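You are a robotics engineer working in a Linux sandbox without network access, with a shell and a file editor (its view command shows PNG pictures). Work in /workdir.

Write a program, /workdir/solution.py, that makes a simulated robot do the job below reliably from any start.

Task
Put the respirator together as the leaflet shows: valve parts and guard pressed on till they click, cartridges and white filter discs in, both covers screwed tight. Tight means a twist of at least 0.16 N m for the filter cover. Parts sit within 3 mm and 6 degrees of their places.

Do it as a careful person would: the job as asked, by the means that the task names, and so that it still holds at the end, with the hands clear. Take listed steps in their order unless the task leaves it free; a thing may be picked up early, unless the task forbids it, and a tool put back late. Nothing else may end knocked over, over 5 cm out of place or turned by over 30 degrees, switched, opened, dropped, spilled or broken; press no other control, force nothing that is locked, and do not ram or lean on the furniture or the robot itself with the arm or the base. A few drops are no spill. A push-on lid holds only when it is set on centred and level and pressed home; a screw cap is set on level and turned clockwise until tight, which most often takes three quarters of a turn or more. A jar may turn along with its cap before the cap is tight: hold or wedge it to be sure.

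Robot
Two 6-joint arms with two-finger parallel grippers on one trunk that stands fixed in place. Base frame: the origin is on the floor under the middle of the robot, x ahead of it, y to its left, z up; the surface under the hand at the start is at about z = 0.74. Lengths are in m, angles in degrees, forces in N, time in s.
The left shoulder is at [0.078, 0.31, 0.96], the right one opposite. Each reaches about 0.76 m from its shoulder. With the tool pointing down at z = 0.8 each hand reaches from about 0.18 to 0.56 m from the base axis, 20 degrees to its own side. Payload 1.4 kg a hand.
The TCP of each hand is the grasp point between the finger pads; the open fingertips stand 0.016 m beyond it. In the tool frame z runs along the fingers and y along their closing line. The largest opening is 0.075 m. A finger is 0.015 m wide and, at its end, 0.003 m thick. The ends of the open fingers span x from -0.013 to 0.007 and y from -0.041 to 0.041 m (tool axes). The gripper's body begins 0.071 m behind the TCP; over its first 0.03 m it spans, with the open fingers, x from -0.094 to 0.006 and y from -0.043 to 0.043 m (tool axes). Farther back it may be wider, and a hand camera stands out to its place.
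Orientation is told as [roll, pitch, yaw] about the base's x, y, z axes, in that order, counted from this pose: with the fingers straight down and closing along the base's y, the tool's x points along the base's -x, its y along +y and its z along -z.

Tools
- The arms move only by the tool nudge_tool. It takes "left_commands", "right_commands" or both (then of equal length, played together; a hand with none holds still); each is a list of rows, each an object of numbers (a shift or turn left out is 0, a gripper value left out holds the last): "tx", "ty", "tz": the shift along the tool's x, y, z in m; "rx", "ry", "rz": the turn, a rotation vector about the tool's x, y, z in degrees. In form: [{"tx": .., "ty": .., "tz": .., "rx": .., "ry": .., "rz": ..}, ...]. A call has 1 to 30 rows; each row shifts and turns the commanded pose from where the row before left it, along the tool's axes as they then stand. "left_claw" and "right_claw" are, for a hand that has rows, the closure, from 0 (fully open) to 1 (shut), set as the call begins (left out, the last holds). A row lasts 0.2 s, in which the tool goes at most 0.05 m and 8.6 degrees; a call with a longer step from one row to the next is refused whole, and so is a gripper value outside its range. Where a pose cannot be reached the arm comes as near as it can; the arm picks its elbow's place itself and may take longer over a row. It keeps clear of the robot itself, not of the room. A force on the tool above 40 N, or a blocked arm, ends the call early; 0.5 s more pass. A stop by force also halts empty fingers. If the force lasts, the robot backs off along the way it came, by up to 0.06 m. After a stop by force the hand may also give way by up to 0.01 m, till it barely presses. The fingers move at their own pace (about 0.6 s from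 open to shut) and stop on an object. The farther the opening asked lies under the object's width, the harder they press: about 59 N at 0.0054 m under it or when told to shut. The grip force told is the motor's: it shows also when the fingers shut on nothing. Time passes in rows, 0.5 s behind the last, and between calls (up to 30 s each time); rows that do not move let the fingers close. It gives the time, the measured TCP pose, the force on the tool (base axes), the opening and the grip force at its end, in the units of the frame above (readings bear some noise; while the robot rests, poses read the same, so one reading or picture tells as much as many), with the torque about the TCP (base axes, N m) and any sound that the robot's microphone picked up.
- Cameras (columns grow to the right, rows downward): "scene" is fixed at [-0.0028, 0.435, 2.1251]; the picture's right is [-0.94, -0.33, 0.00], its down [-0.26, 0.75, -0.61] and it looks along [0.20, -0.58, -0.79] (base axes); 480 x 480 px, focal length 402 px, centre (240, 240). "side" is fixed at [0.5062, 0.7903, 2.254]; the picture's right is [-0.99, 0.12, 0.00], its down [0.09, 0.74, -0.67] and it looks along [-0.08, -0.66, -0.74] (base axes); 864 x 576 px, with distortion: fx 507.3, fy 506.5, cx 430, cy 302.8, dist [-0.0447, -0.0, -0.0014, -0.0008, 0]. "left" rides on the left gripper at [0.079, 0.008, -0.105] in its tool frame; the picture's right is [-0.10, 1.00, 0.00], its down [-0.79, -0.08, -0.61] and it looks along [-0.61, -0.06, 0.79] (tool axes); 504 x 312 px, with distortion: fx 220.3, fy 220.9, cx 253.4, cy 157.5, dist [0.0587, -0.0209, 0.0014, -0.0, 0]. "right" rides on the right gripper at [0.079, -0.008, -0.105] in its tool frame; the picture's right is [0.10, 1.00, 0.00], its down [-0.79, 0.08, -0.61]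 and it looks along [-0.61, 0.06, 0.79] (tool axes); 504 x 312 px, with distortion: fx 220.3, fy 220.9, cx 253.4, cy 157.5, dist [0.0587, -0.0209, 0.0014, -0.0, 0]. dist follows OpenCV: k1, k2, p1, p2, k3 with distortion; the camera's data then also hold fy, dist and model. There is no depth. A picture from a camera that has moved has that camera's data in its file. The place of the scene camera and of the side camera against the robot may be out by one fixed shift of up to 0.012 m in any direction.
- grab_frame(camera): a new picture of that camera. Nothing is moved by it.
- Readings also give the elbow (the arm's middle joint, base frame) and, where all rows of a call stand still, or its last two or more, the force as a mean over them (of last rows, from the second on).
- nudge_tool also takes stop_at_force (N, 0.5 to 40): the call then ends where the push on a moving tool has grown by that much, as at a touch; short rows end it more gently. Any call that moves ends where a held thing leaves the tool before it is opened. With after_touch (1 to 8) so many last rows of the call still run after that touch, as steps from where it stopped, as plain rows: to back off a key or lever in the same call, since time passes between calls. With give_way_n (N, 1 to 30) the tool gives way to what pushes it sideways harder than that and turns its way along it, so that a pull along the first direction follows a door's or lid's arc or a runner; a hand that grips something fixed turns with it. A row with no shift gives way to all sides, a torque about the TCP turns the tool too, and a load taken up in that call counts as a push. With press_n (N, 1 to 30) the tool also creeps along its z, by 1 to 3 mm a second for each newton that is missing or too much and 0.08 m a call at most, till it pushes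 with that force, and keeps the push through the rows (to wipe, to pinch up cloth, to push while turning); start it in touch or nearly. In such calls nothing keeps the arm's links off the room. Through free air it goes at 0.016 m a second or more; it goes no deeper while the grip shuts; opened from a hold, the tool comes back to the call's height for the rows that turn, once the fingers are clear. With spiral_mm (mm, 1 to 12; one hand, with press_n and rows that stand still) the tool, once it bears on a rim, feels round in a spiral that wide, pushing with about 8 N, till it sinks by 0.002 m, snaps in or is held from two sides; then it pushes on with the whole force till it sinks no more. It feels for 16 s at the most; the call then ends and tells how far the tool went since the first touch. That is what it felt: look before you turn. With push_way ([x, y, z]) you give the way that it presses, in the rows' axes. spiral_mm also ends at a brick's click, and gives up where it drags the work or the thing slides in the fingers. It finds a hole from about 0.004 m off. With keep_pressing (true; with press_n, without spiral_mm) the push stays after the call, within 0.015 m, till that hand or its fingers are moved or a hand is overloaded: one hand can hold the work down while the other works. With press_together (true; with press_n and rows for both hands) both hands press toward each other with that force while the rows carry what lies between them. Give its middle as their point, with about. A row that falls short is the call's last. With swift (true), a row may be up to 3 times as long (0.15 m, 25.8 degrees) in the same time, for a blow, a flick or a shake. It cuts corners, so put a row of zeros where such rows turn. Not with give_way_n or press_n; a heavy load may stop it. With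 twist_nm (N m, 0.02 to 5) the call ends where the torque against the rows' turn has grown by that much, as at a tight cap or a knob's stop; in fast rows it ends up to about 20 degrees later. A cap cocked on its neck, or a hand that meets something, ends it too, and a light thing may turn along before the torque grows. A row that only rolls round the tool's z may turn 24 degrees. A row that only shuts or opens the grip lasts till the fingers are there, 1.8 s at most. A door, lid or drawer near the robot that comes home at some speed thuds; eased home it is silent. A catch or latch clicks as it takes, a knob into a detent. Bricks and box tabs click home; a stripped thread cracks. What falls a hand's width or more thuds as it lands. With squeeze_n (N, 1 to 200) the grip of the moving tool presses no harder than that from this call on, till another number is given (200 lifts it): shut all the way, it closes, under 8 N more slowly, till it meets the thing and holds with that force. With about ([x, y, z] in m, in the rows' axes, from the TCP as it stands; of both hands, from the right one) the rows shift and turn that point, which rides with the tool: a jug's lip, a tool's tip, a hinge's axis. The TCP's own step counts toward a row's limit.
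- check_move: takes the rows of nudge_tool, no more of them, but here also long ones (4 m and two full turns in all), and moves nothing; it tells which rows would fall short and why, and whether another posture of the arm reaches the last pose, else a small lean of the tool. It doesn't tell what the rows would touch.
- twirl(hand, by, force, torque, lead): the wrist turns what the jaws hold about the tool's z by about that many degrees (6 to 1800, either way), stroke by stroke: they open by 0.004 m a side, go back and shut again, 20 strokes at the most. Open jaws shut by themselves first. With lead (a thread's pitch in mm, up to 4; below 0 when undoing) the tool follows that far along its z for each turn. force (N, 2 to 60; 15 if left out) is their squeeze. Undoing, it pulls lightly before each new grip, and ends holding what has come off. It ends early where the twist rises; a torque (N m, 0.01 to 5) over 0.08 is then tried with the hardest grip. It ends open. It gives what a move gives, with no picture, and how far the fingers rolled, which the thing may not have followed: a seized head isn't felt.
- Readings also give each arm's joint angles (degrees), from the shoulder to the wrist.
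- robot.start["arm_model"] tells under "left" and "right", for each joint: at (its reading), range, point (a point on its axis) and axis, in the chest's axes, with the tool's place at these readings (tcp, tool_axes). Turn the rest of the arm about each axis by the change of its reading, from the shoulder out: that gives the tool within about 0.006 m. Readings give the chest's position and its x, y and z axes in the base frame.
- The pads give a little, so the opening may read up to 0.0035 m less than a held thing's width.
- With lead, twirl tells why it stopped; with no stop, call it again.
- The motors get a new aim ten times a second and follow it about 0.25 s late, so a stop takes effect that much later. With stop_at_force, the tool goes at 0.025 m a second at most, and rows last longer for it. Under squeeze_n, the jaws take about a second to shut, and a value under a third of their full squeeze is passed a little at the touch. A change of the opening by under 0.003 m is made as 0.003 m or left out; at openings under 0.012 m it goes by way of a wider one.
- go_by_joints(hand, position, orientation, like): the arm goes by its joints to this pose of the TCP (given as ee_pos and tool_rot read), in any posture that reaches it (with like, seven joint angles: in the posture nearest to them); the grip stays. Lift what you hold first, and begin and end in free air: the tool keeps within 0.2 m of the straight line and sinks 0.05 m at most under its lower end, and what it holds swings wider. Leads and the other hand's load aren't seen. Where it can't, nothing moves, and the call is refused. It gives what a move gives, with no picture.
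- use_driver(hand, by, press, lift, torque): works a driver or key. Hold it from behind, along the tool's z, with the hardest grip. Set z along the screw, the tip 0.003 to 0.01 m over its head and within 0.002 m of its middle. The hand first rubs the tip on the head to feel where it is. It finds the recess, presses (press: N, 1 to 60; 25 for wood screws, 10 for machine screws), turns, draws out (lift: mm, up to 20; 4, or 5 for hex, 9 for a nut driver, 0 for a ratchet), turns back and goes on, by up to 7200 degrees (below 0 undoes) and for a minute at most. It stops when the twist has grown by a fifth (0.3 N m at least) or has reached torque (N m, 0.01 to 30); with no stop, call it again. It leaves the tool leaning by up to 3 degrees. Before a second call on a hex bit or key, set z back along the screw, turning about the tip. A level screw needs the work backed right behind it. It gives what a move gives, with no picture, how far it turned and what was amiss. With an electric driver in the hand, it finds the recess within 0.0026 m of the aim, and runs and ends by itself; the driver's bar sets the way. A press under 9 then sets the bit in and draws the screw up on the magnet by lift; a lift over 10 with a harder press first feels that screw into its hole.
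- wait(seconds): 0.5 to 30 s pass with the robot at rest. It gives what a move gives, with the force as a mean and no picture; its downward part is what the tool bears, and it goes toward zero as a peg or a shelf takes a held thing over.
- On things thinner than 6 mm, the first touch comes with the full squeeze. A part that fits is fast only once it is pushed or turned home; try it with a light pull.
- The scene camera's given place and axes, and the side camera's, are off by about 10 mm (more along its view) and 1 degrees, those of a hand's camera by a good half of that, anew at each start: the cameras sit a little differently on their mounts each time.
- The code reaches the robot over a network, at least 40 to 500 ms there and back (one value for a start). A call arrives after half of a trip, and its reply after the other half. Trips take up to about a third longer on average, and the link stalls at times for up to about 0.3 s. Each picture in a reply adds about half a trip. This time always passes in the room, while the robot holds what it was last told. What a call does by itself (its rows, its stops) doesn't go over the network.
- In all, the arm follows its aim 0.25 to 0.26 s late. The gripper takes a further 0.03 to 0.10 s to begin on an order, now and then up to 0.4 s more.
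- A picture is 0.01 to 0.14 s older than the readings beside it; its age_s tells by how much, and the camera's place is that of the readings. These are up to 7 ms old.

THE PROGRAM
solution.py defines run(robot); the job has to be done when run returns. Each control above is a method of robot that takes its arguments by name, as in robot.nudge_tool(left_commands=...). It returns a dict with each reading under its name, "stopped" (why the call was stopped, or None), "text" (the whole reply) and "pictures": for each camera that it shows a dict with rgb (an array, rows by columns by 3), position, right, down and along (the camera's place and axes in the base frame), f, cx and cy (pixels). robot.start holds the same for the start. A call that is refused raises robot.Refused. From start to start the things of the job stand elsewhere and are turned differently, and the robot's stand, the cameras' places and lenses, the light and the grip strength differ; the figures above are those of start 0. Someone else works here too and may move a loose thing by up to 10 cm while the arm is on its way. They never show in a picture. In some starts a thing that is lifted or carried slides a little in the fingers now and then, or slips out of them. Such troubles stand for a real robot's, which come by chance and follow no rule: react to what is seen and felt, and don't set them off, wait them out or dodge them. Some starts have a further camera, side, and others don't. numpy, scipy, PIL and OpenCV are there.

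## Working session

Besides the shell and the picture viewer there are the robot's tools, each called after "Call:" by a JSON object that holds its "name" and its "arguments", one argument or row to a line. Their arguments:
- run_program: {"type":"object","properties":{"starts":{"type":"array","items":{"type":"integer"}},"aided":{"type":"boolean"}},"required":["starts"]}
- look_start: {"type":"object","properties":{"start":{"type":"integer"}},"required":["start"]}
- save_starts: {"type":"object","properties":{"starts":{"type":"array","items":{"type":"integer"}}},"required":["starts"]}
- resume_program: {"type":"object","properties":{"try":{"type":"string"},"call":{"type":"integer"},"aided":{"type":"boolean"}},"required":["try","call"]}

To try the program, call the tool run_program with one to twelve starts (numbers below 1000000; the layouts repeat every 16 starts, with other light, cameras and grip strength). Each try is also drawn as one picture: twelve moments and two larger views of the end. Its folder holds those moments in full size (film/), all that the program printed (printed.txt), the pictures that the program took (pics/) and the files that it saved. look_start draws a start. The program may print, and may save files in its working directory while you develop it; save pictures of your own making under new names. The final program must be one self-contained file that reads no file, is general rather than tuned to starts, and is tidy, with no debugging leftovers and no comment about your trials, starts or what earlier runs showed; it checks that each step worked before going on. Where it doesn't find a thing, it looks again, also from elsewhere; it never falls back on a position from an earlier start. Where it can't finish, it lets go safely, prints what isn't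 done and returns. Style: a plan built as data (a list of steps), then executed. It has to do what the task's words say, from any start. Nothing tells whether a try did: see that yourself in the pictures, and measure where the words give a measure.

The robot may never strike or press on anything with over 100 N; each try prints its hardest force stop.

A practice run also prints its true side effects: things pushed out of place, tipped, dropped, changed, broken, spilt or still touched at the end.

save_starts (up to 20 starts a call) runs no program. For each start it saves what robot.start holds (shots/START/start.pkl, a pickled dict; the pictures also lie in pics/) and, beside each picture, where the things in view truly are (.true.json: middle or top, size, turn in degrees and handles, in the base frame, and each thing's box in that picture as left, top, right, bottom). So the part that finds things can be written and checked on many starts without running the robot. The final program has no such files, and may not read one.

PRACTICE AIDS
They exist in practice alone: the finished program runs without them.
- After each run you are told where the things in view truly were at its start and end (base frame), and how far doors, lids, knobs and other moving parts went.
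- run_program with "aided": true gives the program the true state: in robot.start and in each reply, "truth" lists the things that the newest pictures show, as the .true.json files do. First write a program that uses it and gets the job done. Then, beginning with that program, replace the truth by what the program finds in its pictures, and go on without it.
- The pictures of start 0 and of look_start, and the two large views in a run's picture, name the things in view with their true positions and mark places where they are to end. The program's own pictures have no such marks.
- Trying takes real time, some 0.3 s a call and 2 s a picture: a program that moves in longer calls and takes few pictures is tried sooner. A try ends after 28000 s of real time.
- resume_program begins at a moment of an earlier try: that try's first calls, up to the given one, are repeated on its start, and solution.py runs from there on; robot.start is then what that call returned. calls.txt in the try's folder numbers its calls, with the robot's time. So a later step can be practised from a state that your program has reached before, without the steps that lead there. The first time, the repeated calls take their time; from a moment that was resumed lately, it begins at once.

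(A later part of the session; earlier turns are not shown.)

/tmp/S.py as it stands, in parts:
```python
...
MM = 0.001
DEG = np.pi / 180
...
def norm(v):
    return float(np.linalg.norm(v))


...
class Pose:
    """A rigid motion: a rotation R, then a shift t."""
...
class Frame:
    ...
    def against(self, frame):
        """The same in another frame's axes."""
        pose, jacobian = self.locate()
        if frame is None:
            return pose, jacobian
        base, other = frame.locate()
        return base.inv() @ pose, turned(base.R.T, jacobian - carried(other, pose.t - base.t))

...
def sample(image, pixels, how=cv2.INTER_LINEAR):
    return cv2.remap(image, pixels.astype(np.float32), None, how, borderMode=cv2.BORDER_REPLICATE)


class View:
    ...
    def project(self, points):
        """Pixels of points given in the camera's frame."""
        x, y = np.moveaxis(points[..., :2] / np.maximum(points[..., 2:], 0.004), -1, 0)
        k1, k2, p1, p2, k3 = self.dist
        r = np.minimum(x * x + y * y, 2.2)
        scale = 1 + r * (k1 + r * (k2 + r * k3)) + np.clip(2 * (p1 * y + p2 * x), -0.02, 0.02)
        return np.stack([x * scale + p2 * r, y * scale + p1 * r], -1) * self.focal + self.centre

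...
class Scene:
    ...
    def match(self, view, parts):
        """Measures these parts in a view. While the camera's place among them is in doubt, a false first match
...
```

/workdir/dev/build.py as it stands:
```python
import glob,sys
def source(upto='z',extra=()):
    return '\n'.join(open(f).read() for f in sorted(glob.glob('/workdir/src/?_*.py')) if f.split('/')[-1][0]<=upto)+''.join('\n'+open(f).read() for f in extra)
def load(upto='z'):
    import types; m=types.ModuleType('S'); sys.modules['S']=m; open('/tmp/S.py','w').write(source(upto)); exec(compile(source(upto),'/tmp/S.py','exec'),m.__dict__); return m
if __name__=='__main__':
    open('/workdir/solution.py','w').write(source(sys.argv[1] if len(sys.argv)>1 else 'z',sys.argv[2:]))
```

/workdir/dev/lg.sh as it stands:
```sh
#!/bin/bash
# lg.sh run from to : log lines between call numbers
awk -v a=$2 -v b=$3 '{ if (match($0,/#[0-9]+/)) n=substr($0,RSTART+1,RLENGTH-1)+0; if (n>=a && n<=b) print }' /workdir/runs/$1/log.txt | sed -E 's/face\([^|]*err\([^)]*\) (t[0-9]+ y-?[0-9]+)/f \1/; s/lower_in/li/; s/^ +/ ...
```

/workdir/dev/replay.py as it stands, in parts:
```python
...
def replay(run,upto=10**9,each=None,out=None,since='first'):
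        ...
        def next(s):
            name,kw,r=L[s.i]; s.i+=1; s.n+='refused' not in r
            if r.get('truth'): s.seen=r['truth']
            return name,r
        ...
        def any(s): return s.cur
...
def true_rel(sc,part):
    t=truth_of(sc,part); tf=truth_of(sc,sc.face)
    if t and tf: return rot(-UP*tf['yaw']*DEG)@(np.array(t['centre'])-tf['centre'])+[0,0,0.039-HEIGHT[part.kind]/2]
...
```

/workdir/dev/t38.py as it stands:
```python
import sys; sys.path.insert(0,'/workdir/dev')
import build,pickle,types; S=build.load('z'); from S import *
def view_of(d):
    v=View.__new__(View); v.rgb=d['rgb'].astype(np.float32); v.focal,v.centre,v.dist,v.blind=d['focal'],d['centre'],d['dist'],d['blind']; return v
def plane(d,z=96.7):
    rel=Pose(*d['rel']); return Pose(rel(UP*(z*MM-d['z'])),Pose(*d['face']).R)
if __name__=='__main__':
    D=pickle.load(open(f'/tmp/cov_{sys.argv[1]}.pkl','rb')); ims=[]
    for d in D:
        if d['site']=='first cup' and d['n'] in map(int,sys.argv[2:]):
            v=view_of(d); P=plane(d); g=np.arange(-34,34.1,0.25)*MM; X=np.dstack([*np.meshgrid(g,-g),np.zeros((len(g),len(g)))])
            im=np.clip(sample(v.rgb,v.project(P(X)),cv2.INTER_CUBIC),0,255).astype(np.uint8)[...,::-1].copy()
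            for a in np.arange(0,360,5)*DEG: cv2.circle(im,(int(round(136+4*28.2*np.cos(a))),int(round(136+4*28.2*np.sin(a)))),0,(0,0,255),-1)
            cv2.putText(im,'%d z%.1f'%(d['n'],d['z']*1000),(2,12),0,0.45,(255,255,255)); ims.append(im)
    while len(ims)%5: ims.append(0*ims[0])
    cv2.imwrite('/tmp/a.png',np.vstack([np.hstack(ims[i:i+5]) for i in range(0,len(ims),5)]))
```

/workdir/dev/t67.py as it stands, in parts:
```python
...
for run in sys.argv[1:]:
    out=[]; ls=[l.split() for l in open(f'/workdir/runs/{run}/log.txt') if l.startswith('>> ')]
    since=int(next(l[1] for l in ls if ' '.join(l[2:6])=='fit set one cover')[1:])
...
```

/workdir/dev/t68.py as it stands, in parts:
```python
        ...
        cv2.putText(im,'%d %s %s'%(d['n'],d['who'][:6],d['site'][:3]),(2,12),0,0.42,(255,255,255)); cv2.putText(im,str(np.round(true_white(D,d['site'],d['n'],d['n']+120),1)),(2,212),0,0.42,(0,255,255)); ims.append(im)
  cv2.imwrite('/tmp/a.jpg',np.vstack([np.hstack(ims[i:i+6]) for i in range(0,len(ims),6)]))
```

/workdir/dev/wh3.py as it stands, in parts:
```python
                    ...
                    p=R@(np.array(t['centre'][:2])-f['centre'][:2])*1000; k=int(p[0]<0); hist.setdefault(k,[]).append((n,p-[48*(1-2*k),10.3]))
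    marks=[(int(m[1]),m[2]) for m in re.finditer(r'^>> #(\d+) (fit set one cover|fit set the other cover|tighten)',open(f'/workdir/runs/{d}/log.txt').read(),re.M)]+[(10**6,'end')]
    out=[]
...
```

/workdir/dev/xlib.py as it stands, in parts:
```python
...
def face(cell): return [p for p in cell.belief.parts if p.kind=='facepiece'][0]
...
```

```bash
cd /workdir && for r in $(ls runs | grep 047_); do echo "== $r"; grep -E "^#[0-9]+ (lower_in:1709|leave_on:1784)" runs/$r/log.txt | grep -E "whit on" | sed -E 's/face\([^|]*\|//; s/lower_in:1709/li/; s/leave_on:1784/lv/' | cut -c1-150; done 2>&1 | head -70
```

```text
== 047_start50
#986 li r  whit on(-0.2 0.9 92.7) t0.5 true(-1.6 1.8 94.0) t2 s94 F(-4 -2 0) w55.7
#990 lv r  whit on(-1.5 2.5 93.2) t1.5 true(-2.3 3.1 92.0) t0 s96 F(0 0 -0) w65.7
#1035 li r  whit on(0.2 0.5 93.7) t0.7 true(-0.9 0.6 92.0) t0 s96 F(-3 -2 1) w55.4
#1039 lv r  whit on(1.0 0.0 93.2) t1.8 true(-0.9 0.6 92.0) t0 s82 F(-0 -0 -1) w66.4
#1098 li l  whit on(-0.1 0.4 94.0) t0.7 true(-0.1 0.9 92.0) t1 s100 F(-1 1 1) w55.8
#1102 lv l  whit on(-3.0 -0.5 93.3) t2.8 true(0.2 1.9 92.0) t0 s90 F(-0 0 -0) w65.8
#1162 li l  whit on(-0.8 -0.9 96.9) t1.9 true(-0.3 -0.0 95.0) t1 s91 F(-3 2 2) w55.6
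#1166 lv l  whit on(-4.8 -0.6 93.7) t0.8 true(-4.4 0.1 92.0) t0 s100 F(-2 1 -1) w65.6
#1215 li l  whit on(-0.3 -0.4 94.6) t1.0 true(-1.6 -0.7 92.0) t0 s96 F(-1 0 1) w55.8
#1219 lv l  whit on(-2.0 -0.8 93.5) t2.1 true(-0.6 -1.0 92.0) t0 s88 F(-4 2 -1) w65.8
== 047_start53
== 047_start56
#782 li r  whit on(0.4 0.3 93.5) t1.5 true(-0.7 1.1 93.0) t1 s96 F(-2 -2 1) w55.5
#786 lv r  whit on(0.2 0.9 93.3) t2.4 true(-0.7 1.1 92.0) t0 s100 F(-3 -2 -1) w65.4
#836 li l  whit on(-0.1 0.5 94.3) t0.7 true(0.2 -0.1 93.0) t1 s88 F(-0 -0 2) w55.9
#840 lv l  whit on(-0.9 0.6 93.4) t2.6 true(0.2 -0.1 92.0) t0 s93 F(-2 1 -1) w65.7
== 047_start57
#730 li r  whit on(0.5 -0.2 94.7) t0.7 true(0.2 -0.1 92.0) t0 s89 F(-3 -1 1) w55.5
#734 lv r  whit on(-1.2 0.7 93.3) t3.0 true(0.2 -0.1 92.0) t0 s89 F(-3 -1 -1) w66.1
#794 li l  whit on(0.7 -0.3 93.0) t0.8 true(0.1 -0.1 93.0) t1 s92 F(-3 4 0) w55.9
#798 lv l  whit on(2.6 0.0 93.5) t3.5 true(0.1 -0.1 92.0) t0 s73 F(2 -2 0) w65.7
== 047_start58
#953 li r  whit on(0.0 0.3 93.7) t1.1 true(-0.5 1.9 95.0) t1 s67 F(-2 -1 1) w55.9
#957 lv r  whit on(-0.8 1.6 93.2) t2.0 true(-0.5 1.9 92.0) t0 s85 F(-2 -1 -1) w65.9
#1012 li l  whit on(-0.3 -0.2 95.9) t0.8 true(0.3 -0.9 93.0) t1 s96 F(-2 2 2) w55.5
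#1016 lv l  whit on(-2.1 -0.9 93.6) t1.1 true(-0.6 -0.7 92.0) t0 s100 F(-2 2 -1) w65.5
== 047_start59
#746 li r  whit on(0.3 -0.5 92.0) t2.1 true(0.5 -2.1 92.0) t0 s100 F(-3 -1 0) w55.6
#750 lv r  whit on(0.7 -2.3 93.3) t3.6 true(0.5 -2.1 92.0) t0 s100 F(-3 -1 -1) w65.6
#799 li l  whit on(0.6 0.1 95.0) t1.4 true(-1.0 0.5 94.0) t1 s100 F(-2 2 1) w56.0
#803 lv l  whit on(1.5 -0.1 93.5) t1.5 true(-1.0 0.5 92.0) t0 s100 F(1 -1 -0) w66.0
== 047_start60
#803 li r  whit on(-0.0 -0.0 93.3) t1.7 true(1.3 -1.1 93.0) t2 s100 F(-1 -0 2) w56.2
#807 lv r  whit on(0.7 -1.1 93.4) t3.4 true(1.3 -1.1 92.0) t0 s100 F(-0 -0 -0) w66.2
#863 li l  whit on(0.7 0.1 95.2) t0.5 true(1.1 0.7 94.0) t2 s100 F(-5 4 1) w55.4
#867 lv l  whit on(1.8 1.1 93.4) t1.7 true(-0.1 0.1 92.0) t0 s86 F(0 -0 0) w66.4
== 047_start61
#1179 li r  whit on(0.3 -0.1 92.7) t2.5 true(-1.3 1.2 93.0) t1 s100 F(-2 -1 1) w55.4
#1183 lv r  whit on(-0.9 1.5 93.3) t2.8 true(-1.3 1.2 92.0) t0 s97 F(-0 0 -0) w65.5
#1301 li l  whit on(0.2 0.3 94.6) t1.3 true(-1.1 0.5 92.0) t1 s100 F(-3 3 1) w55.4
#1305 lv l  whit on(-1.6 -0.2 93.6) t1.4 true(-0.1 0.4 92.0) t0 s97 F(-0 -0 -0) w65.5
== 047_start62
#899 li r  whit on(0.1 -0.6 93.2) t1.7 true(-1.0 1.2 93.0) t1 s100 F(-2 -2 1) w56.3
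#903 lv r  whit on(-0.8 0.5 93.4) t2.5 true(-1.0 1.2 92.0) t0 s100 F(-2 -1 -1) w66.1
#953 li l  whit on(-0.3 0.3 94.1) t0.8 true(-1.2 1.4 92.0) t0 s100 F(-2 3 1) w55.5
#957 lv l  whit on(-0.9 0.3 93.6) t1.1 true(-1.5 0.5 92.0) t0 s90 F(-2 2 -1) w66.5
== 047_start63
#870 li l  whit on(-0.7 -1.0 95.0) t1.3 true(-1.3 -2.1 92.0) t1 s96 F(-3 2 2) w56.1
#874 lv l  whit on(-2.0 -1.9 93.5) t2.1 true(-1.3 -2.1 92.0) t0 s100 F(-2 1 -1) w66.1
#922 li l  whit on(-0.4 -0.7 94.0) t0.8 true(-0.8 -0.2 93.0) t1 s96 F(-2 1 1) w55.9
#926 lv l  whit on(-0.9 0.3 93.5) t3.1 true(0.2 -0.4 92.0) t0 s97 F(1 -1 0) w65.9
#978 li r  whit on(0.6 -0.8 94.7) t1.4 true(-0.1 -0.5 94.0) t1 s86 F(-2 -2 1) w55.5
#982 lv r  whit on(0.2 0.1 93.4) t2.6 true(0.2 0.5 92.0) t0 s100 F(1 1 0) w65.6
```

```bash
cd /workdir && dev/lg.sh 047_start53 677 790 170 | grep -vE "^ (trim|#)" | head -50
```

```text
#677 take:1597 r blue(400 -180 809) t1 err(-6 -2 -1) t0 s100 F(-0 -0 -2) w12.0
>> #677 li first cup in hand(1.7 0.1 19.6)(-18 -0 -54) t=895 real=914
#681 li:1687 r f t0 y-89 s76 | blue on(1.2 0.6 141.1) t1.3 true(2.2 -0.2 143.0) t1 s100 F(-3 -3 -1) w12.0
#684 li:1690 r f t0 y-89 s74 | blue on(-0.7 0.4 92.6) t2.6 true(0.2 -1.1 94.0) t2 s100 F(0 -0 1) w12.0
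#687 li:1690 r f t0 y-89 s78 | blue on(-0.2 -0.5 77.7) t2.0 true(1.1 -2.2 79.0) t2 s100 F(0 -0 2) w12.0
#692 li:1700 r f t0 y-89 s77 | blue on(2.2 -1.8 74.1) t0.8 true(1.2 -1.2 72.0) t1 s65,97 F(-1 -1 -0) w12.4
#695 take_aim:1554 r f t0 y-89 s72 | blue on(0.7 -0.2 71.0) t1.8 true(-0.8 0.9 68.0) t2 s100 F(-1 -1 1) w12.4
 line_up (0.5 0.5 -7.0) -> (-3.6 -0.2 -7.9) 6
#703 take_aim:1554 r f t0 y-89 s78 | blue on(-2.0 2.2 71.8) t2.2 true(-4.7 3.9 69.0) t2 s94 F(1 0 0) w12.4
 line_up (-3.1 -0.1 -7.8) -> (-2.9 -0.1 -7.8) 6
#711 take_aim:1554 r f t0 y-89 s77 | blue on(-1.5 1.6 72.1) t2.1 true(-3.7 3.9 69.0) t2 s94 F(2 2 0) w12.4
 sink (-2.4 0.0 -11.0) -> (-0.2 -0.0 -2.4) 4
#717 li:1709 r f t0 y-89 s76 | blue on(-0.2 0.1 64.1) t1.6 true(-2.8 1.9 61.0) t1 s100 F(-2 -2 2) w12.4
#721 li:1717 r f t0 y-89 s74 | blue on(-0.4 0.2 64.0) t1.9 true(-2.8 1.9 61.0) t1 s100 F(1 1 4) w12.4
#725 take_aim:1554 r f t0 y-89 s78 | blue on(0.6 -1.0 66.6) t1.9 true(-1.8 0.9 63.0) t1 s100 F(2 2 -2) w12.4
 line_up (1.1 -0.2 -2.7) -> (-1.4 0.3 -2.6) 6
#733 take_aim:1554 r f t0 y-89 s76 | blue on(-0.5 1.1 66.6) t1.9 true(-2.8 2.9 64.0) t1 s97 F(0 0 -1) w12.4
 line_up (-1.2 0.4 -2.6) -> (-1.2 -0.1 -2.8) 2
#737 take_aim:1554 r f t0 y-89 s79 | blue on(-0.8 0.8 66.8) t1.9 true(-2.8 2.9 64.0) t1 s100 F(0 1 -0) w12.4
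 sink (-1.2 -0.1 -5.8) -> (-0.2 -0.1 -2.4) 4
#743 li:1709 r f t0 y-89 s77 | blue on(-0.3 0.3 63.9) t2.0 true(-2.8 1.9 61.0) t1 s97 F(-2 -2 2) w12.4
#747 li:1717 r f t0 y-89 s76 | blue on(-0.3 0.3 64.1) t2.0 true(-2.8 1.9 61.0) t1 s100 F(2 1 5) w12.4
#751 take_aim:1554 r f t0 y-89 s72 | blue on(1.4 -1.7 66.6) t2.5 true(-0.8 -0.1 63.0) t1 s97 F(1 1 -2) w12.4
 line_up (1.0 -0.0 -2.6) -> (-0.4 -0.0 -2.7) 6
#759 take_aim:1554 r f t0 y-89 s76 | blue on(0.5 -0.6 66.4) t2.4 true(-1.8 0.9 63.0) t1 s97 F(-1 -1 -0) w12.4
 line_up (-0.3 0.0 -2.4) -> (-0.4 0.0 -2.5) 1
#762 take_aim:1554 r f t0 y-89 s80 | blue on(0.4 -0.5 66.6) t2.3 true(-1.8 1.9 63.0) t1 s100 F(-1 -1 -1) w12.4
 sink (0.6 0.0 -5.6) -> (0.4 0.0 -2.4) 3
#767 li:1709 r f t0 y-89 s72 | blue on(0.4 -0.1 63.9) t2.2 true(-2.8 1.9 61.0) t1 s100 F(-4 -4 1) w12.4
#771 li:1717 r f t0 y-89 s75 | blue on(0.3 -0.2 64.2) t2.0 true(-2.8 1.9 61.0) t1 s97 F(1 0 5) w12.4
#776 take_aim:1554 r f t0 y-89 s68 | blue on(-0.2 0.2 67.8) t1.9 true(-1.8 1.9 64.0) t1 s100 F(1 1 -2) w12.4
 line_up (0.8 0.0 -3.7) -> (-1.6 -0.0 -3.9) 1
#779 take_aim:1554 r f t0 y-89 s78 | blue on(-1.7 1.9 67.7) t1.6 true(-3.7 3.9 64.0) t1 s100 F(2 1 -0) w12.4
 sink (-2.6 0.0 -6.7) -> (-2.0 0.0 -2.9) 4
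#785 li:1709 r f t0 y-89 s81 | blue on(-1.1 1.6 64.5) t1.7 true(-2.7 3.9 61.0) t1 s100 F(-3 -2 2) w12.4
#789 li:1717 r f t0 y-89 s76 | blue on(-1.0 1.7 64.3) t1.6 true(-3.7 3.9 61.0) t1 s97 F(2 1 5) w12.4
```

```bash
cd /workdir && (dev/lg.sh 047_start53 962 1035 150; dev/lg.sh 047_start53 1338 1410 150;  dev/lg.sh 047_start53 1713 1760 150; dev/lg.sh 047_start53 1820 1834 150) | grep -vE "^ (trim|#|line_up|sink)" | sed -E 's/ F\([^)]*\)//; s/ f t0 y-?[0-9]+//' | head -64; grep -E '^(>>|!!)' runs/047_start61/log.txt | sed -n '14,30p' | cut -c1-120
```

```text
>> #962 take right blue lean 18 turn 0 cost 6.7 t=1112 real=1236
#965 take:1587 r blue(373 -118 754) t0 err(-8 -2 0) t0 s100 w26.4
#968 take:1590 r blue(373 -118 754) t0 err(-8 -2 0) t0 s100 w26.4
#971 take:1590 r blue(373 -118 754) t0 err(-8 -2 -0) t0 s100 w26.4
#973 take_aim:1554 r blue(373 -118 754) t0 err(-8 -2 -0) t0 s100 w26.4
#977 take_aim:1554 r blue(373 -118 754) t0 err(-8 -2 -0) t0 s100 w26.4
#983 come_round:1570 r blue(373 -118 754) t0 err(-8 -2 -0) t0 s100 w26.4
#986 take:1595 r blue(374 -118 754) t1 err(-7 -2 -0) t0 s100 w12.0
#989 take:1597 r blue(373 -118 808) t1 err(-7 -2 -0) t0 s97 w12.0
>> #989 li first cup in hand(1.0 0.4 20.4)(-17 -1 -55) t=1139 real=1266
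#993 li:1687 r s74 | blue on(0.7 0.9 140.2) t1.1 true(3.2 -0.2 143.0) t1 s100 w12.0
#996 li:1690 r s75 | blue on(0.9 -0.4 90.5) t2.4 true(3.1 -2.2 93.0) t2 s100 w12.0
#999 li:1690 r s77 | blue on(2.1 -2.1 74.6) t1.7 true(4.1 -3.2 76.0) t1 s97 w12.0
#1004 li:1700 r s76 | blue on(2.4 -2.0 72.8) t4.2 true(2.2 -1.2 72.0) t1 s65,94 w12.4
#1008 li:1695 r s76 | blue on(-1.0 -1.7 80.0) t2.5 true(-1.8 -1.1 77.0) t5 s97 w12.4
#1019 li:1700 r s78 | blue on(1.1 -1.1 70.0) t2.4 true(0.2 0.9 67.0) t4 s100 w12.4
#1021 take_aim:1554 r s80 | blue on(1.3 -1.2 70.1) t2.7 true(0.2 0.9 67.0) t4 s100 w12.4
#1029 take_aim:1554 r s76 | blue on(-0.6 1.3 71.1) t3.3 true(-1.8 2.9 68.0) t5 s100 w12.4
>> #1338 take right blue lean 18 turn 0 cost 6.7 t=1411 real=1708
#1341 take:1587 r blue(424 -289 754) t0 err(-9 -3 0) t0 s100 w26.4
#1344 take:1590 r blue(424 -289 754) t0 err(-9 -3 0) t0 s100 w26.4
#1347 take:1590 r blue(424 -289 754) t0 err(-9 -3 0) t0 s100 w26.4
#1350 take_aim:1554 r blue(424 -289 754) t0 err(-9 -3 0) t0 s100 w26.4
#1353 take_aim:1554 r blue(424 -289 754) t0 err(-9 -3 0) t0 s100 w26.4
#1360 come_round:1570 r blue(424 -289 754) t0 err(-9 -3 0) t0 s100 w26.4
#1363 take:1595 r blue(424 -289 754) t6 err(-9 -3 0) t0 s90 w11.2
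#1366 take:1597 r blue(424 -289 810) t6 err(-10 -3 -0) t0 s97 w11.2
>> #1366 li first cup in hand(4.0 -0.4 18.3)(-24 -1 -52) t=1439 real=1733
#1370 li:1687 r s71 | blue on(3.2 -2.2 142.3) t1.6 true(4.2 -1.2 143.0) t6 s97 w11.2
#1373 li:1690 r s77 | blue on(1.6 -0.1 86.9) t2.3 true(2.2 0.8 87.0) t8 s75 w11.2
#1376 li:1690 r s79 | blue on(3.2 -2.4 78.2) t4.4 true(1.2 -0.2 75.0) t7 s59,88 w11.2
#1379 li:1695 r s75 | blue on(-2.5 -1.9 75.1) t4.1 true(-4.8 0.9 72.0) t6 s100 w12.4
#1382 li:1695 r s77 | blue on(-0.6 -0.8 75.6) t2.6 true(-2.8 1.9 72.0) t4 s97 w12.4
#1388 li:1700 r s75 | blue on(-0.1 -0.0 70.2) t2.5 true(-1.8 2.9 67.0) t3 s100 w12.4
#1390 take_aim:1554 r s77 | blue on(-0.2 0.1 70.3) t2.7 true(-1.8 2.9 67.0) t3 s100 w12.4
#1393 take_aim:1554 r s80 | blue on(-1.4 1.6 70.6) t3.3 true(-2.7 3.9 68.0) t4 s100 w12.4
#1399 li:1709 r s77 | blue on(-0.3 0.2 64.2) t2.2 true(-1.8 2.9 61.0) t1 s100 w12.4
#1403 li:1717 r s74 | blue on(-0.5 0.3 63.7) t1.5 true(-1.8 2.9 61.0) t0 s100 w12.4
#1407 take_aim:1554 r s68 | blue on(0.6 -0.8 68.1) t1.1 true(-0.8 1.9 64.0) t0 s100 w12.4
>> #1713 take right blue lean 18 turn 0 cost 6.7 t=1722 real=2155
#1716 take:1587 r blue(424 -289 754) t0 err(-10 -3 0) t0 s100 w26.4
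#1719 take:1590 r blue(424 -289 754) t0 err(-10 -3 0) t0 s100 w26.4
#1722 take:1590 r blue(424 -289 754) t0 err(-10 -3 0) t0 s100 w26.4
#1726 take_aim:1554 r blue(424 -289 754) t0 err(-10 -3 0) t0 s100 w26.4
#1729 take_aim:1554 r blue(424 -289 754) t0 err(-10 -3 0) t0 s100 w26.4
#1736 come_round:1570 r blue(424 -289 754) t0 err(-10 -3 0) t0 s100 w26.4
#1739 take:1595 r blue(424 -289 755) t3 err(-10 -3 1) t0 s97 w11.6
#1742 take:1597 r blue(425 -289 810) t2 err(-10 -3 -0) t0 s100 w11.6
>> #1742 li first cup in hand(3.9 -0.3 18.3)(-21 -0 -53) t=1751 real=2181
#1746 li:1687 r s75 | blue on(-0.0 -2.9 142.1) t1.2 true(1.2 -1.2 142.0) t3 s100 w11.6
#1749 li:1690 r s72 | blue on(-2.0 0.9 90.4) t2.9 true(-0.8 1.9 90.0) t5 s92 w11.6
#1752 li:1690 r s79 | blue on(1.1 -0.6 76.0) t1.9 true(1.2 0.8 75.0) t4 s97 w11.6
#1824 descend:1674 r s76 | blue on(1.0 -1.3 58.3) t2.3 true(-0.8 -0.1 56.0) t5 s100 w12.4
#1829 descend:1674 r s75 | blue on(1.0 -1.3 57.0) t2.2 true(0.2 0.9 55.0) t1 s90 w12.4
#1833 li:1717 r s76 | blue on(1.4 -1.4 57.2) t2.1 true(0.2 0.9 55.0) t1 s100 w12.4
>> #1833 press_home  t=1823 real=2286
>> #284 lower_in port in hand(4.8 -0.3 33.0)(-12 0 -56) t=365 real=398
>> #355 press_home  t=425 real=510
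>> #368 fit press a blue disc onto the pin in one cup t=443 real=542
>> #370 take right facepiece lean 10 turn 34 cost 0.4 t=443 real=544
>> #406 put_down (361 -16 821) t=479 real=576
>> #424 take right blue lean 18 turn 19 cost 5.8 t=498 real=603
>> #456 lower_in second cup in hand(4.1 -0.1 18.2)(-19 0 -54) t=532 real=629
!! #738 lower_in: the blue valve disc does not go into its place
!! #738 fit: the blue valve disc does not go into its place
>> #738 recover  t=748 real=999
>> #739 fit press a blue disc onto the pin in one cup t=751 real=1002
>> #759 put_down (451 -169 762) t=793 real=1049
>> #780 take right blue lean 18 turn -10 cost 5.6 t=816 real=1079
>> #808 lower_in second cup in hand(1.8 -0.1 19.0)(-19 -0 -54) t=845 real=1106
>> #863 press_home  t=891 real=1174
>> #876 fit press a blue disc onto the pin in the other cup t=910 real=1205
>> #900 take left blue lean 18 turn 0 cost 6.5 t=961 real=1243
```

```bash
cd /workdir && cat > dev/t70.py <<'EOF'
"""true and estimated places of held parts after the trial push, by kind"""
import re,sys,glob,collections,numpy as np
R=collections.defaultdict(list)
for f in sorted(glob.glob('/workdir/runs/039*/log.txt')+glob.glob('/workdir/runs/044*/log.txt')+glob.glob('/workdir/runs/04[7-9]*/log.txt')+glob.glob('/workdir/runs/05*/log.txt')):
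    L=open(f).read().split('\n'); kind=None
    for i,l in enumerate(L):
        if m:=re.match(r'>> #\d+ take \w+ (\w+)',l): kind=m[1][:4]
        if re.match(r'#\d+ lower_in',l) and ' lower_in F' in L[i-1]:
            c=[(np.array(m[1].split(),float),np.array(m[2].split(),float),int(m[3])) for m in re.finditer(kind+r' on\(([^)]*)\) t\S+ true\(([^)]*)\) t(\d+)',l)]
            if c: R[kind].append((f[-17:-8],*max(c,key=lambda x:x[0][2])))
for k,v in R.items():
    H=collections.defaultdict(list)
    for r,e,t,tl in v: H[round(t[2])].append((e[2]-t[2],np.linalg.norm(t[:2]),np.linalg.norm(e[:2]-t[:2])))
    print(k); 
    for z in sorted(H): h=np.array(H[z]); print('   true z %d n%3d  est-true z %.1f+-%.1f  true off %.1f (min %.1f max %.1f)  lateral err %.1f'%(z,len(h),h[:,0].mean(),h[:,0].std(),h[:,1].mean(),h[:,1].min(),h[:,1].max(),h[:,2].mean()))
EOF
python3 dev/t70.py; dev/lg.sh 047_start61 440 520 150 | grep -vE "^ (trim|#|line_up|sink)" | sed -E 's/ F\([^)]*\)//; s/ f t0 y-?[0-9]+//' | head -24
```

```text
seat
   true z 53 n 29  est-true z 0.9+-0.4  true off 0.7 (min 0.1 max 1.1)  lateral err 0.7
   true z 56 n  1  est-true z -0.4+-0.0  true off 0.6 (min 0.6 max 0.6)  lateral err 2.7
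   true z 58 n  2  est-true z 0.9+-0.2  true off 2.5 (min 2.1 max 3.0)  lateral err 0.8
oran
   true z 68 n 21  est-true z -1.1+-0.6  true off 0.6 (min 0.1 max 1.1)  lateral err 0.8
   true z 69 n  9  est-true z -1.6+-0.6  true off 0.5 (min 0.1 max 1.0)  lateral err 1.1
   true z 71 n  1  est-true z -1.0+-0.0  true off 1.0 (min 1.0 max 1.0)  lateral err 0.6
   true z 72 n  2  est-true z -0.9+-0.4  true off 1.1 (min 0.6 max 1.6)  lateral err 1.3
   true z 73 n  2  est-true z -1.5+-0.1  true off 1.2 (min 0.8 max 1.6)  lateral err 0.4
   true z 74 n  8  est-true z -1.3+-0.5  true off 2.8 (min 1.7 max 3.8)  lateral err 2.1
guar
   true z 51 n 21  est-true z -1.0+-0.9  true off 0.8 (min 0.2 max 1.5)  lateral err 1.4
   true z 52 n  6  est-true z -1.6+-0.5  true off 0.6 (min 0.4 max 0.9)  lateral err 1.3
   true z 53 n  1  est-true z -2.1+-0.0  true off 0.1 (min 0.1 max 0.1)  lateral err 3.4
   true z 54 n  2  est-true z -0.8+-0.8  true off 1.0 (min 0.6 max 1.4)  lateral err 3.0
   true z 55 n  1  est-true z -0.5+-0.0  true off 0.5 (min 0.5 max 0.5)  lateral err 1.1
   true z 57 n  4  est-true z -1.2+-0.4  true off 0.8 (min 0.3 max 1.6)  lateral err 1.8
blue
   true z 55 n 47  est-true z 0.7+-0.7  true off 0.7 (min 0.1 max 1.5)  lateral err 1.1
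   true z 56 n 15  est-true z 0.5+-1.3  true off 0.8 (min 0.3 max 1.3)  lateral err 1.3
   true z 57 n  3  est-true z 1.6+-0.4  true off 1.4 (min 1.2 max 1.6)  lateral err 1.4
   true z 58 n  7  est-true z 0.5+-1.6  true off 1.7 (min 0.0 max 4.8)  lateral err 1.6
   true z 59 n  9  est-true z 1.0+-1.2  true off 1.7 (min 0.9 max 4.4)  lateral err 1.6
   true z 60 n  5  est-true z 1.8+-1.0  true off 2.5 (min 1.1 max 3.8)  lateral err 2.4
   true z 61 n 32  est-true z 2.8+-0.7  true off 3.8 (min 1.5 max 7.0)  lateral err 3.1
   true z 62 n  2  est-true z 1.2+-0.1  true off 2.1 (min 1.1 max 3.1)  lateral err 0.9
cart
   true z 66 n 50  est-true z -0.8+-0.6  true off 0.8 (min 0.0 max 1.7)  lateral err 0.8
   true z 67 n  1  est-true z -1.7+-0.0  true off 0.7 (min 0.7 max 0.7)  lateral err 1.0
cove
   true z 74 n  8  est-true z 1.2+-0.5  true off 0.9 (min 0.2 max 1.5)  lateral err 1.3
   true z 76 n 42  est-true z 0.7+-0.6  true off 0.7 (min 0.0 max 1.4)  lateral err 1.1
   true z 78 n 15  est-true z 0.5+-0.8  true off 1.9 (min 0.8 max 4.0)  lateral err 1.6
   true z 80 n  7  est-true z 0.4+-0.5  true off 2.2 (min 0.5 max 2.9)  lateral err 1.2
#442 take_aim:1554 r blue(299 -172 756) t1 err(-8 4 2) t0 s100 w27.5
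#450 come_round:1570 r blue(299 -172 757) t1 err(-8 4 3) t0 s97 w27.5
#453 take:1595 r blue(300 -173 757) t1 err(-8 4 3) t0 s100 w12.2
#456 take:1597 r blue(301 -174 813) t1 err(-6 4 3) t0 s100 w12.2
>> #456 li second cup in hand(4.1 -0.1 18.2)(-19 0 -54) t=532 real=629
#460 li:1687 r s82 | blue on(0.2 2.5 140.1) t0.8 true(-0.8 3.9 142.0) t1 s100 w12.2
#463 li:1690 r s82 | blue on(1.2 -0.8 91.1) t3.3 true(-0.1 0.8 92.0) t3 s100 w12.2
#466 li:1690 r s84 | blue on(0.1 0.2 75.9) t2.3 true(-1.0 1.9 77.0) t2 s100 w12.2
#470 li:1700 r s87 | blue on(-0.0 0.4 71.0) t1.7 true(-1.0 1.9 72.0) t2 s100 w12.2
#472 take_aim:1554 r s86 | blue on(-0.1 0.4 71.0) t1.9 true(-1.0 1.9 72.0) t2 s100 w12.2
#476 take_aim:1554 r s86 | blue on(1.1 -2.2 71.7) t2.4 true(0.7 -1.3 72.0) t2 s100 w12.2
#480 li:1709 r s89 | blue on(-0.9 1.7 60.3) t0.8 true(-0.9 2.9 61.0) t1 s100 w12.2
#485 descend:1674 r s89 | blue on(-0.7 1.2 60.2) t1.0 true(-0.9 2.9 61.0) t1 s100 w12.2
#491 descend:1674 r s88 | blue on(-0.9 2.3 57.3) t0.6 true(-1.8 4.0 59.0) t20 s68 w12.4
#495 li:1717 r s89 | blue on(-0.8 2.6 57.8) t0.5 true(-1.8 4.0 59.0) t20 s66 w12.4
#500 take_aim:1554 r s87 | blue on(-0.6 -0.4 69.8) t3.7 true(-1.1 0.9 71.0) t22 s81 w12.4
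#508 take_aim:1554 r s87 | blue on(0.4 -1.5 70.1) t4.9 true(-0.2 -0.2 72.0) t22 s86 w12.4
#513 take_aim:1554 r s88 | blue on(0.8 -2.2 70.6) t6.1 true(0.7 -1.3 72.0) t22 s88 w12.4
#517 li:1709 r s89 | blue on(-0.7 1.0 60.9) t4.6 true(-1.0 1.9 62.0) t20 s80 w12.4
#520 descend:1674 r s89 | blue on(0.5 0.2 57.9) t4.7 true(0.0 1.8 59.0) t20 s81 w12.4
```

```bash
cd /workdir/dev && cat > t71.py <<'EOF'
"""t71.py runs: caches views of bare whites on their cartridges with the face's pose"""
from replay import *
for run in sys.argv[1:]:
    out=[]; ls=[l.split() for l in open(f'/workdir/runs/{run}/log.txt') if l.startswith('>> ')]
    since=int(next(l[1] for l in ls if ' '.join(l[2:6])=='fit lay a white')[1:]); end=int(next((l[1] for l in ls if ' '.join(l[2:6])=='fit set the other'))[1:])
    def each(sc,who,arm,parts,bad):
        for c in sc.parts:
            if c.kind=='white' and c.site and not any(v.site==c.site for v in sc.covers) and np.mean(sc.view.found.get(sc.face,0))>0.6:
                fc=sc.face.against(sc.view.camera)[0]; tr=true_rel(sc,c)
                if tr is not None: out.append(dict(n=sc.robot.n,who=who,site=c.site,hand=arm.hand,held=arm.held and arm.held.kind,face=(fc.t,fc.R),rgb=sc.view.rgb.astype(np.uint8),blind=sc.view.blind,focal=sc.view.focal,centre=sc.view.centre,dist=sc.view.dist,truth=sc.robot.seen,tr=tr))
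    replay(run,end,each,None,since); pickle.dump(out,open(f'/tmp/whi_{run}.pkl','wb')); print(run,len(out),flush=True)
EOF
(OMP_NUM_THREADS=1 python3 t71.py 047_start56 047_start57 047_start58 047_start59 047_start50 & OMP_NUM_THREADS=1 python3 t71.py 047_start60 047_start61 047_start62 047_start63; wait) 2>&1 | tail -20
cat > t72.py <<'EOF'
from t38 import *
ims=[]
for run in ('047_start57','047_start50','047_start62','047_start60'):
    D=[d for d in pickle.load(open(f'/tmp/whi_{run}.pkl','rb')) if d['who']=='leave_on']; seen=set(); sel=[]
    for d in D:
        v=view_of(d); F=Pose(*d['face']); c=v.project(F(np.r_[d['tr'][:2],0.095])[None])[0]; dist=norm(F(np.r_[d['tr'][:2],0.095]))
        if 60<c[0]<440 and 40<c[1]<270 and len(sel)<4: sel.append((d,v,F,c,dist))
    for d,v,F,c,dist in sel:
        h=0.05*220/dist; g=np.linspace(-h,h,320); px=np.dstack(np.meshgrid(c[0]-g,c[1]-g)); im=np.clip(sample(v.rgb,px,cv2.INTER_CUBIC),0,255).astype(np.uint8)[...,::-1].copy()
        for z,col in ((96.7,(0,0,255)),(92.6,(255,0,0))):
            a=np.arange(0,360,8)*DEG; X=np.c_[d['tr'][0]+.0282*np.cos(a),d['tr'][1]+.0282*np.sin(a),0*a+z*MM]
            for u in (c-v.project(F(X)))/h*160+160: cv2.circle(im,tuple(np.round(u).astype(int)),1,col,-1)
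        cv2.putText(im,'%s %d'%(run[-2:],d['n']),(2,14),0,0.5,(0,255,255)); ims.append(im)
while len(ims)%4: ims.append(0*ims[0])
cv2.imwrite('/tmp/a.jpg',np.vstack([np.hstack(ims[i:i+4]) for i in range(0,len(ims),4)]))
EOF
python3 t72.py
```

```text
047_start56 48
047_start60 40
047_start61 50
047_start57 42
047_start62 54
047_start58 60
047_start59 44
047_start63 45
047_start50 93
```

View /tmp/a.jpg

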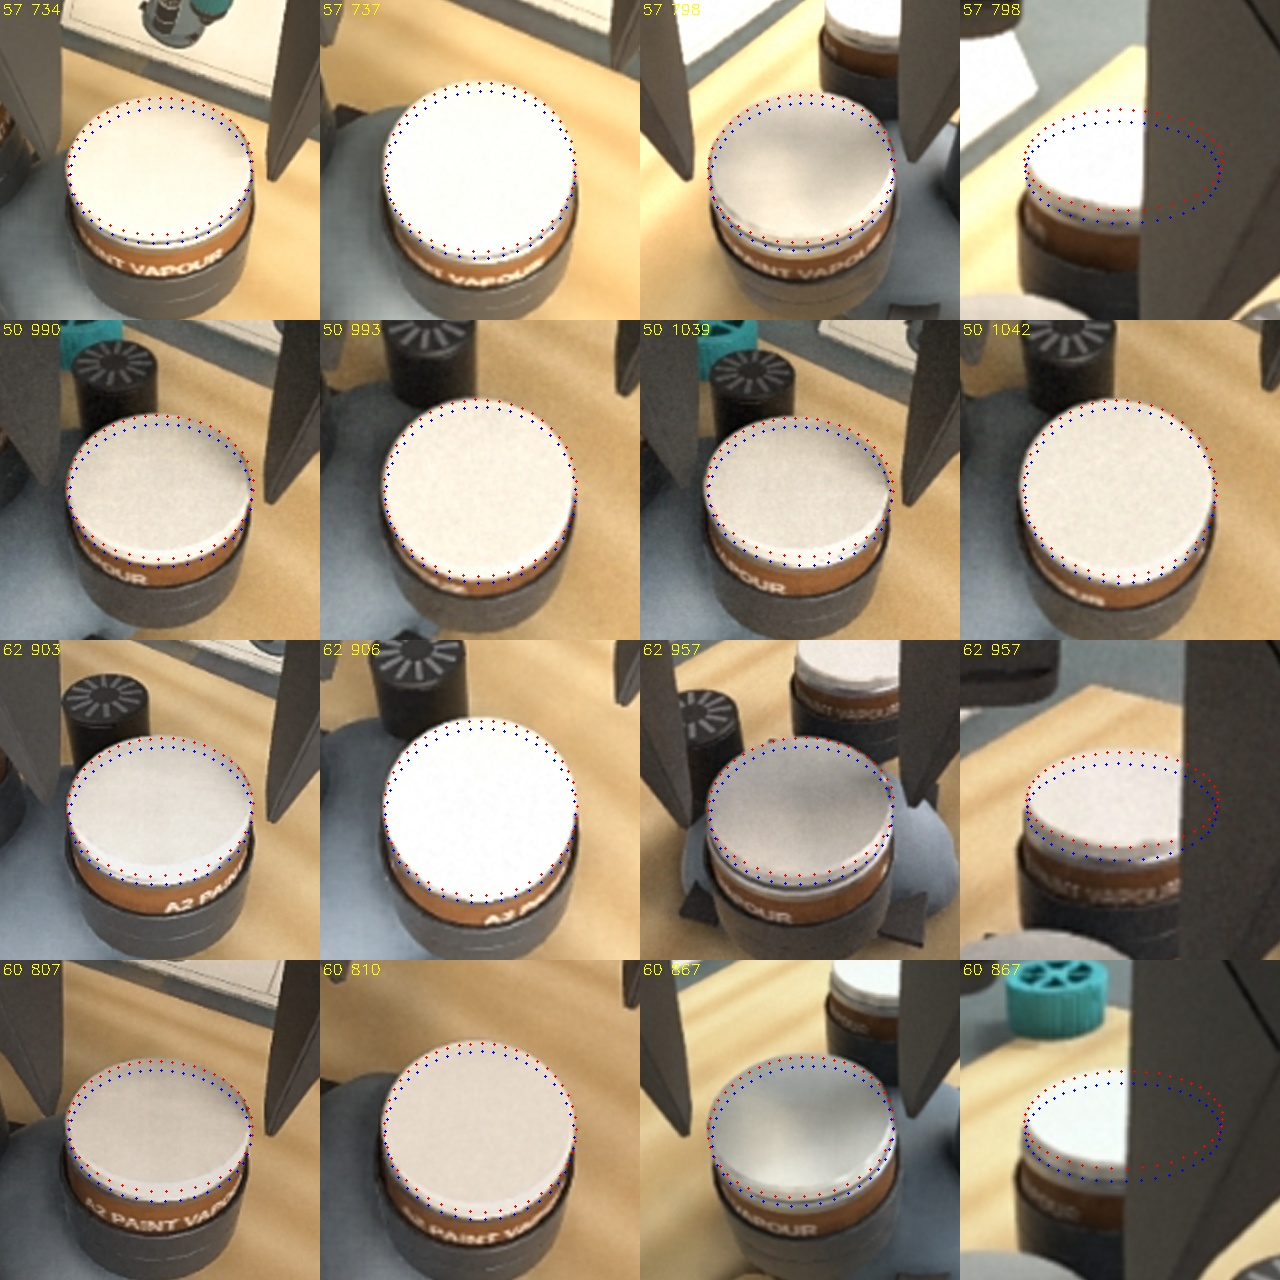

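```bash
cd /workdir; wc -l src/*; ls; ls dev | tr '\n' ' '
```

```text
  146 src/a_geom.py
  161 src/b_shapes.py
  194 src/c_filter.py
  216 src/d_sight.py
  130 src/e_find.py
  204 src/f_move.py
  206 src/g_scene.py
  245 src/h_plan.py
  500 src/i_job.py
 2002 total
dev
pics
runs
shots
solution.py
src
start0
D.pkl a.png an1.py an2.py ba.py ba1.py ba2.pkl ba2.py bias.py bl.py build.py cal.py cal.sh cal2.sh cam0.py contr.py contr2.py crop.py dl.py dump.py e0.png e1.png e2.png e3.png e4.png e5.png ed.py fg.py fing.pkl fing.py fing2.py hooks.py ikv.py ikv2.py ikv3.py ikv4.py ikv5.py ikv6.py jq.py kfit.py kin.py kin0.py lag.py lg.sh lib0.py m1.py m_left.png m_right.png mk.py mont.py mv.py ov.py p_ik.py rel.py replay.py res.py show.py slips.py t.py t19.py t23.py t31.py t32.py t36.py t37.py t38.py t39.py t40.py t41.py t42.py t43.py t44.py t45.py t46.py t47.py t48.py t49.py t50.py t51.py t52.py t53.py t54.py t55.py t56.py t57.py t58.py t59.py t60.py t61.py t62.py t63.py t64.py t65.py t66.py t67.py t68.py t69.py t70.py t71.py t72.py t_det.py t_det2.py t_ekf.py t_face.py t_plan.py t_reach.py t_ring.py t_str.py t_sur.py tg.sh v1.py v2.py v3.py v4.py wh.py wh2.py wh3.py wh4.py x1.py x2.py x3.py x_drop.py x_far.py x_far2.py x_hop.py x_land.py x_play.py x_snap.py xlib.py zoom1.py 
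```

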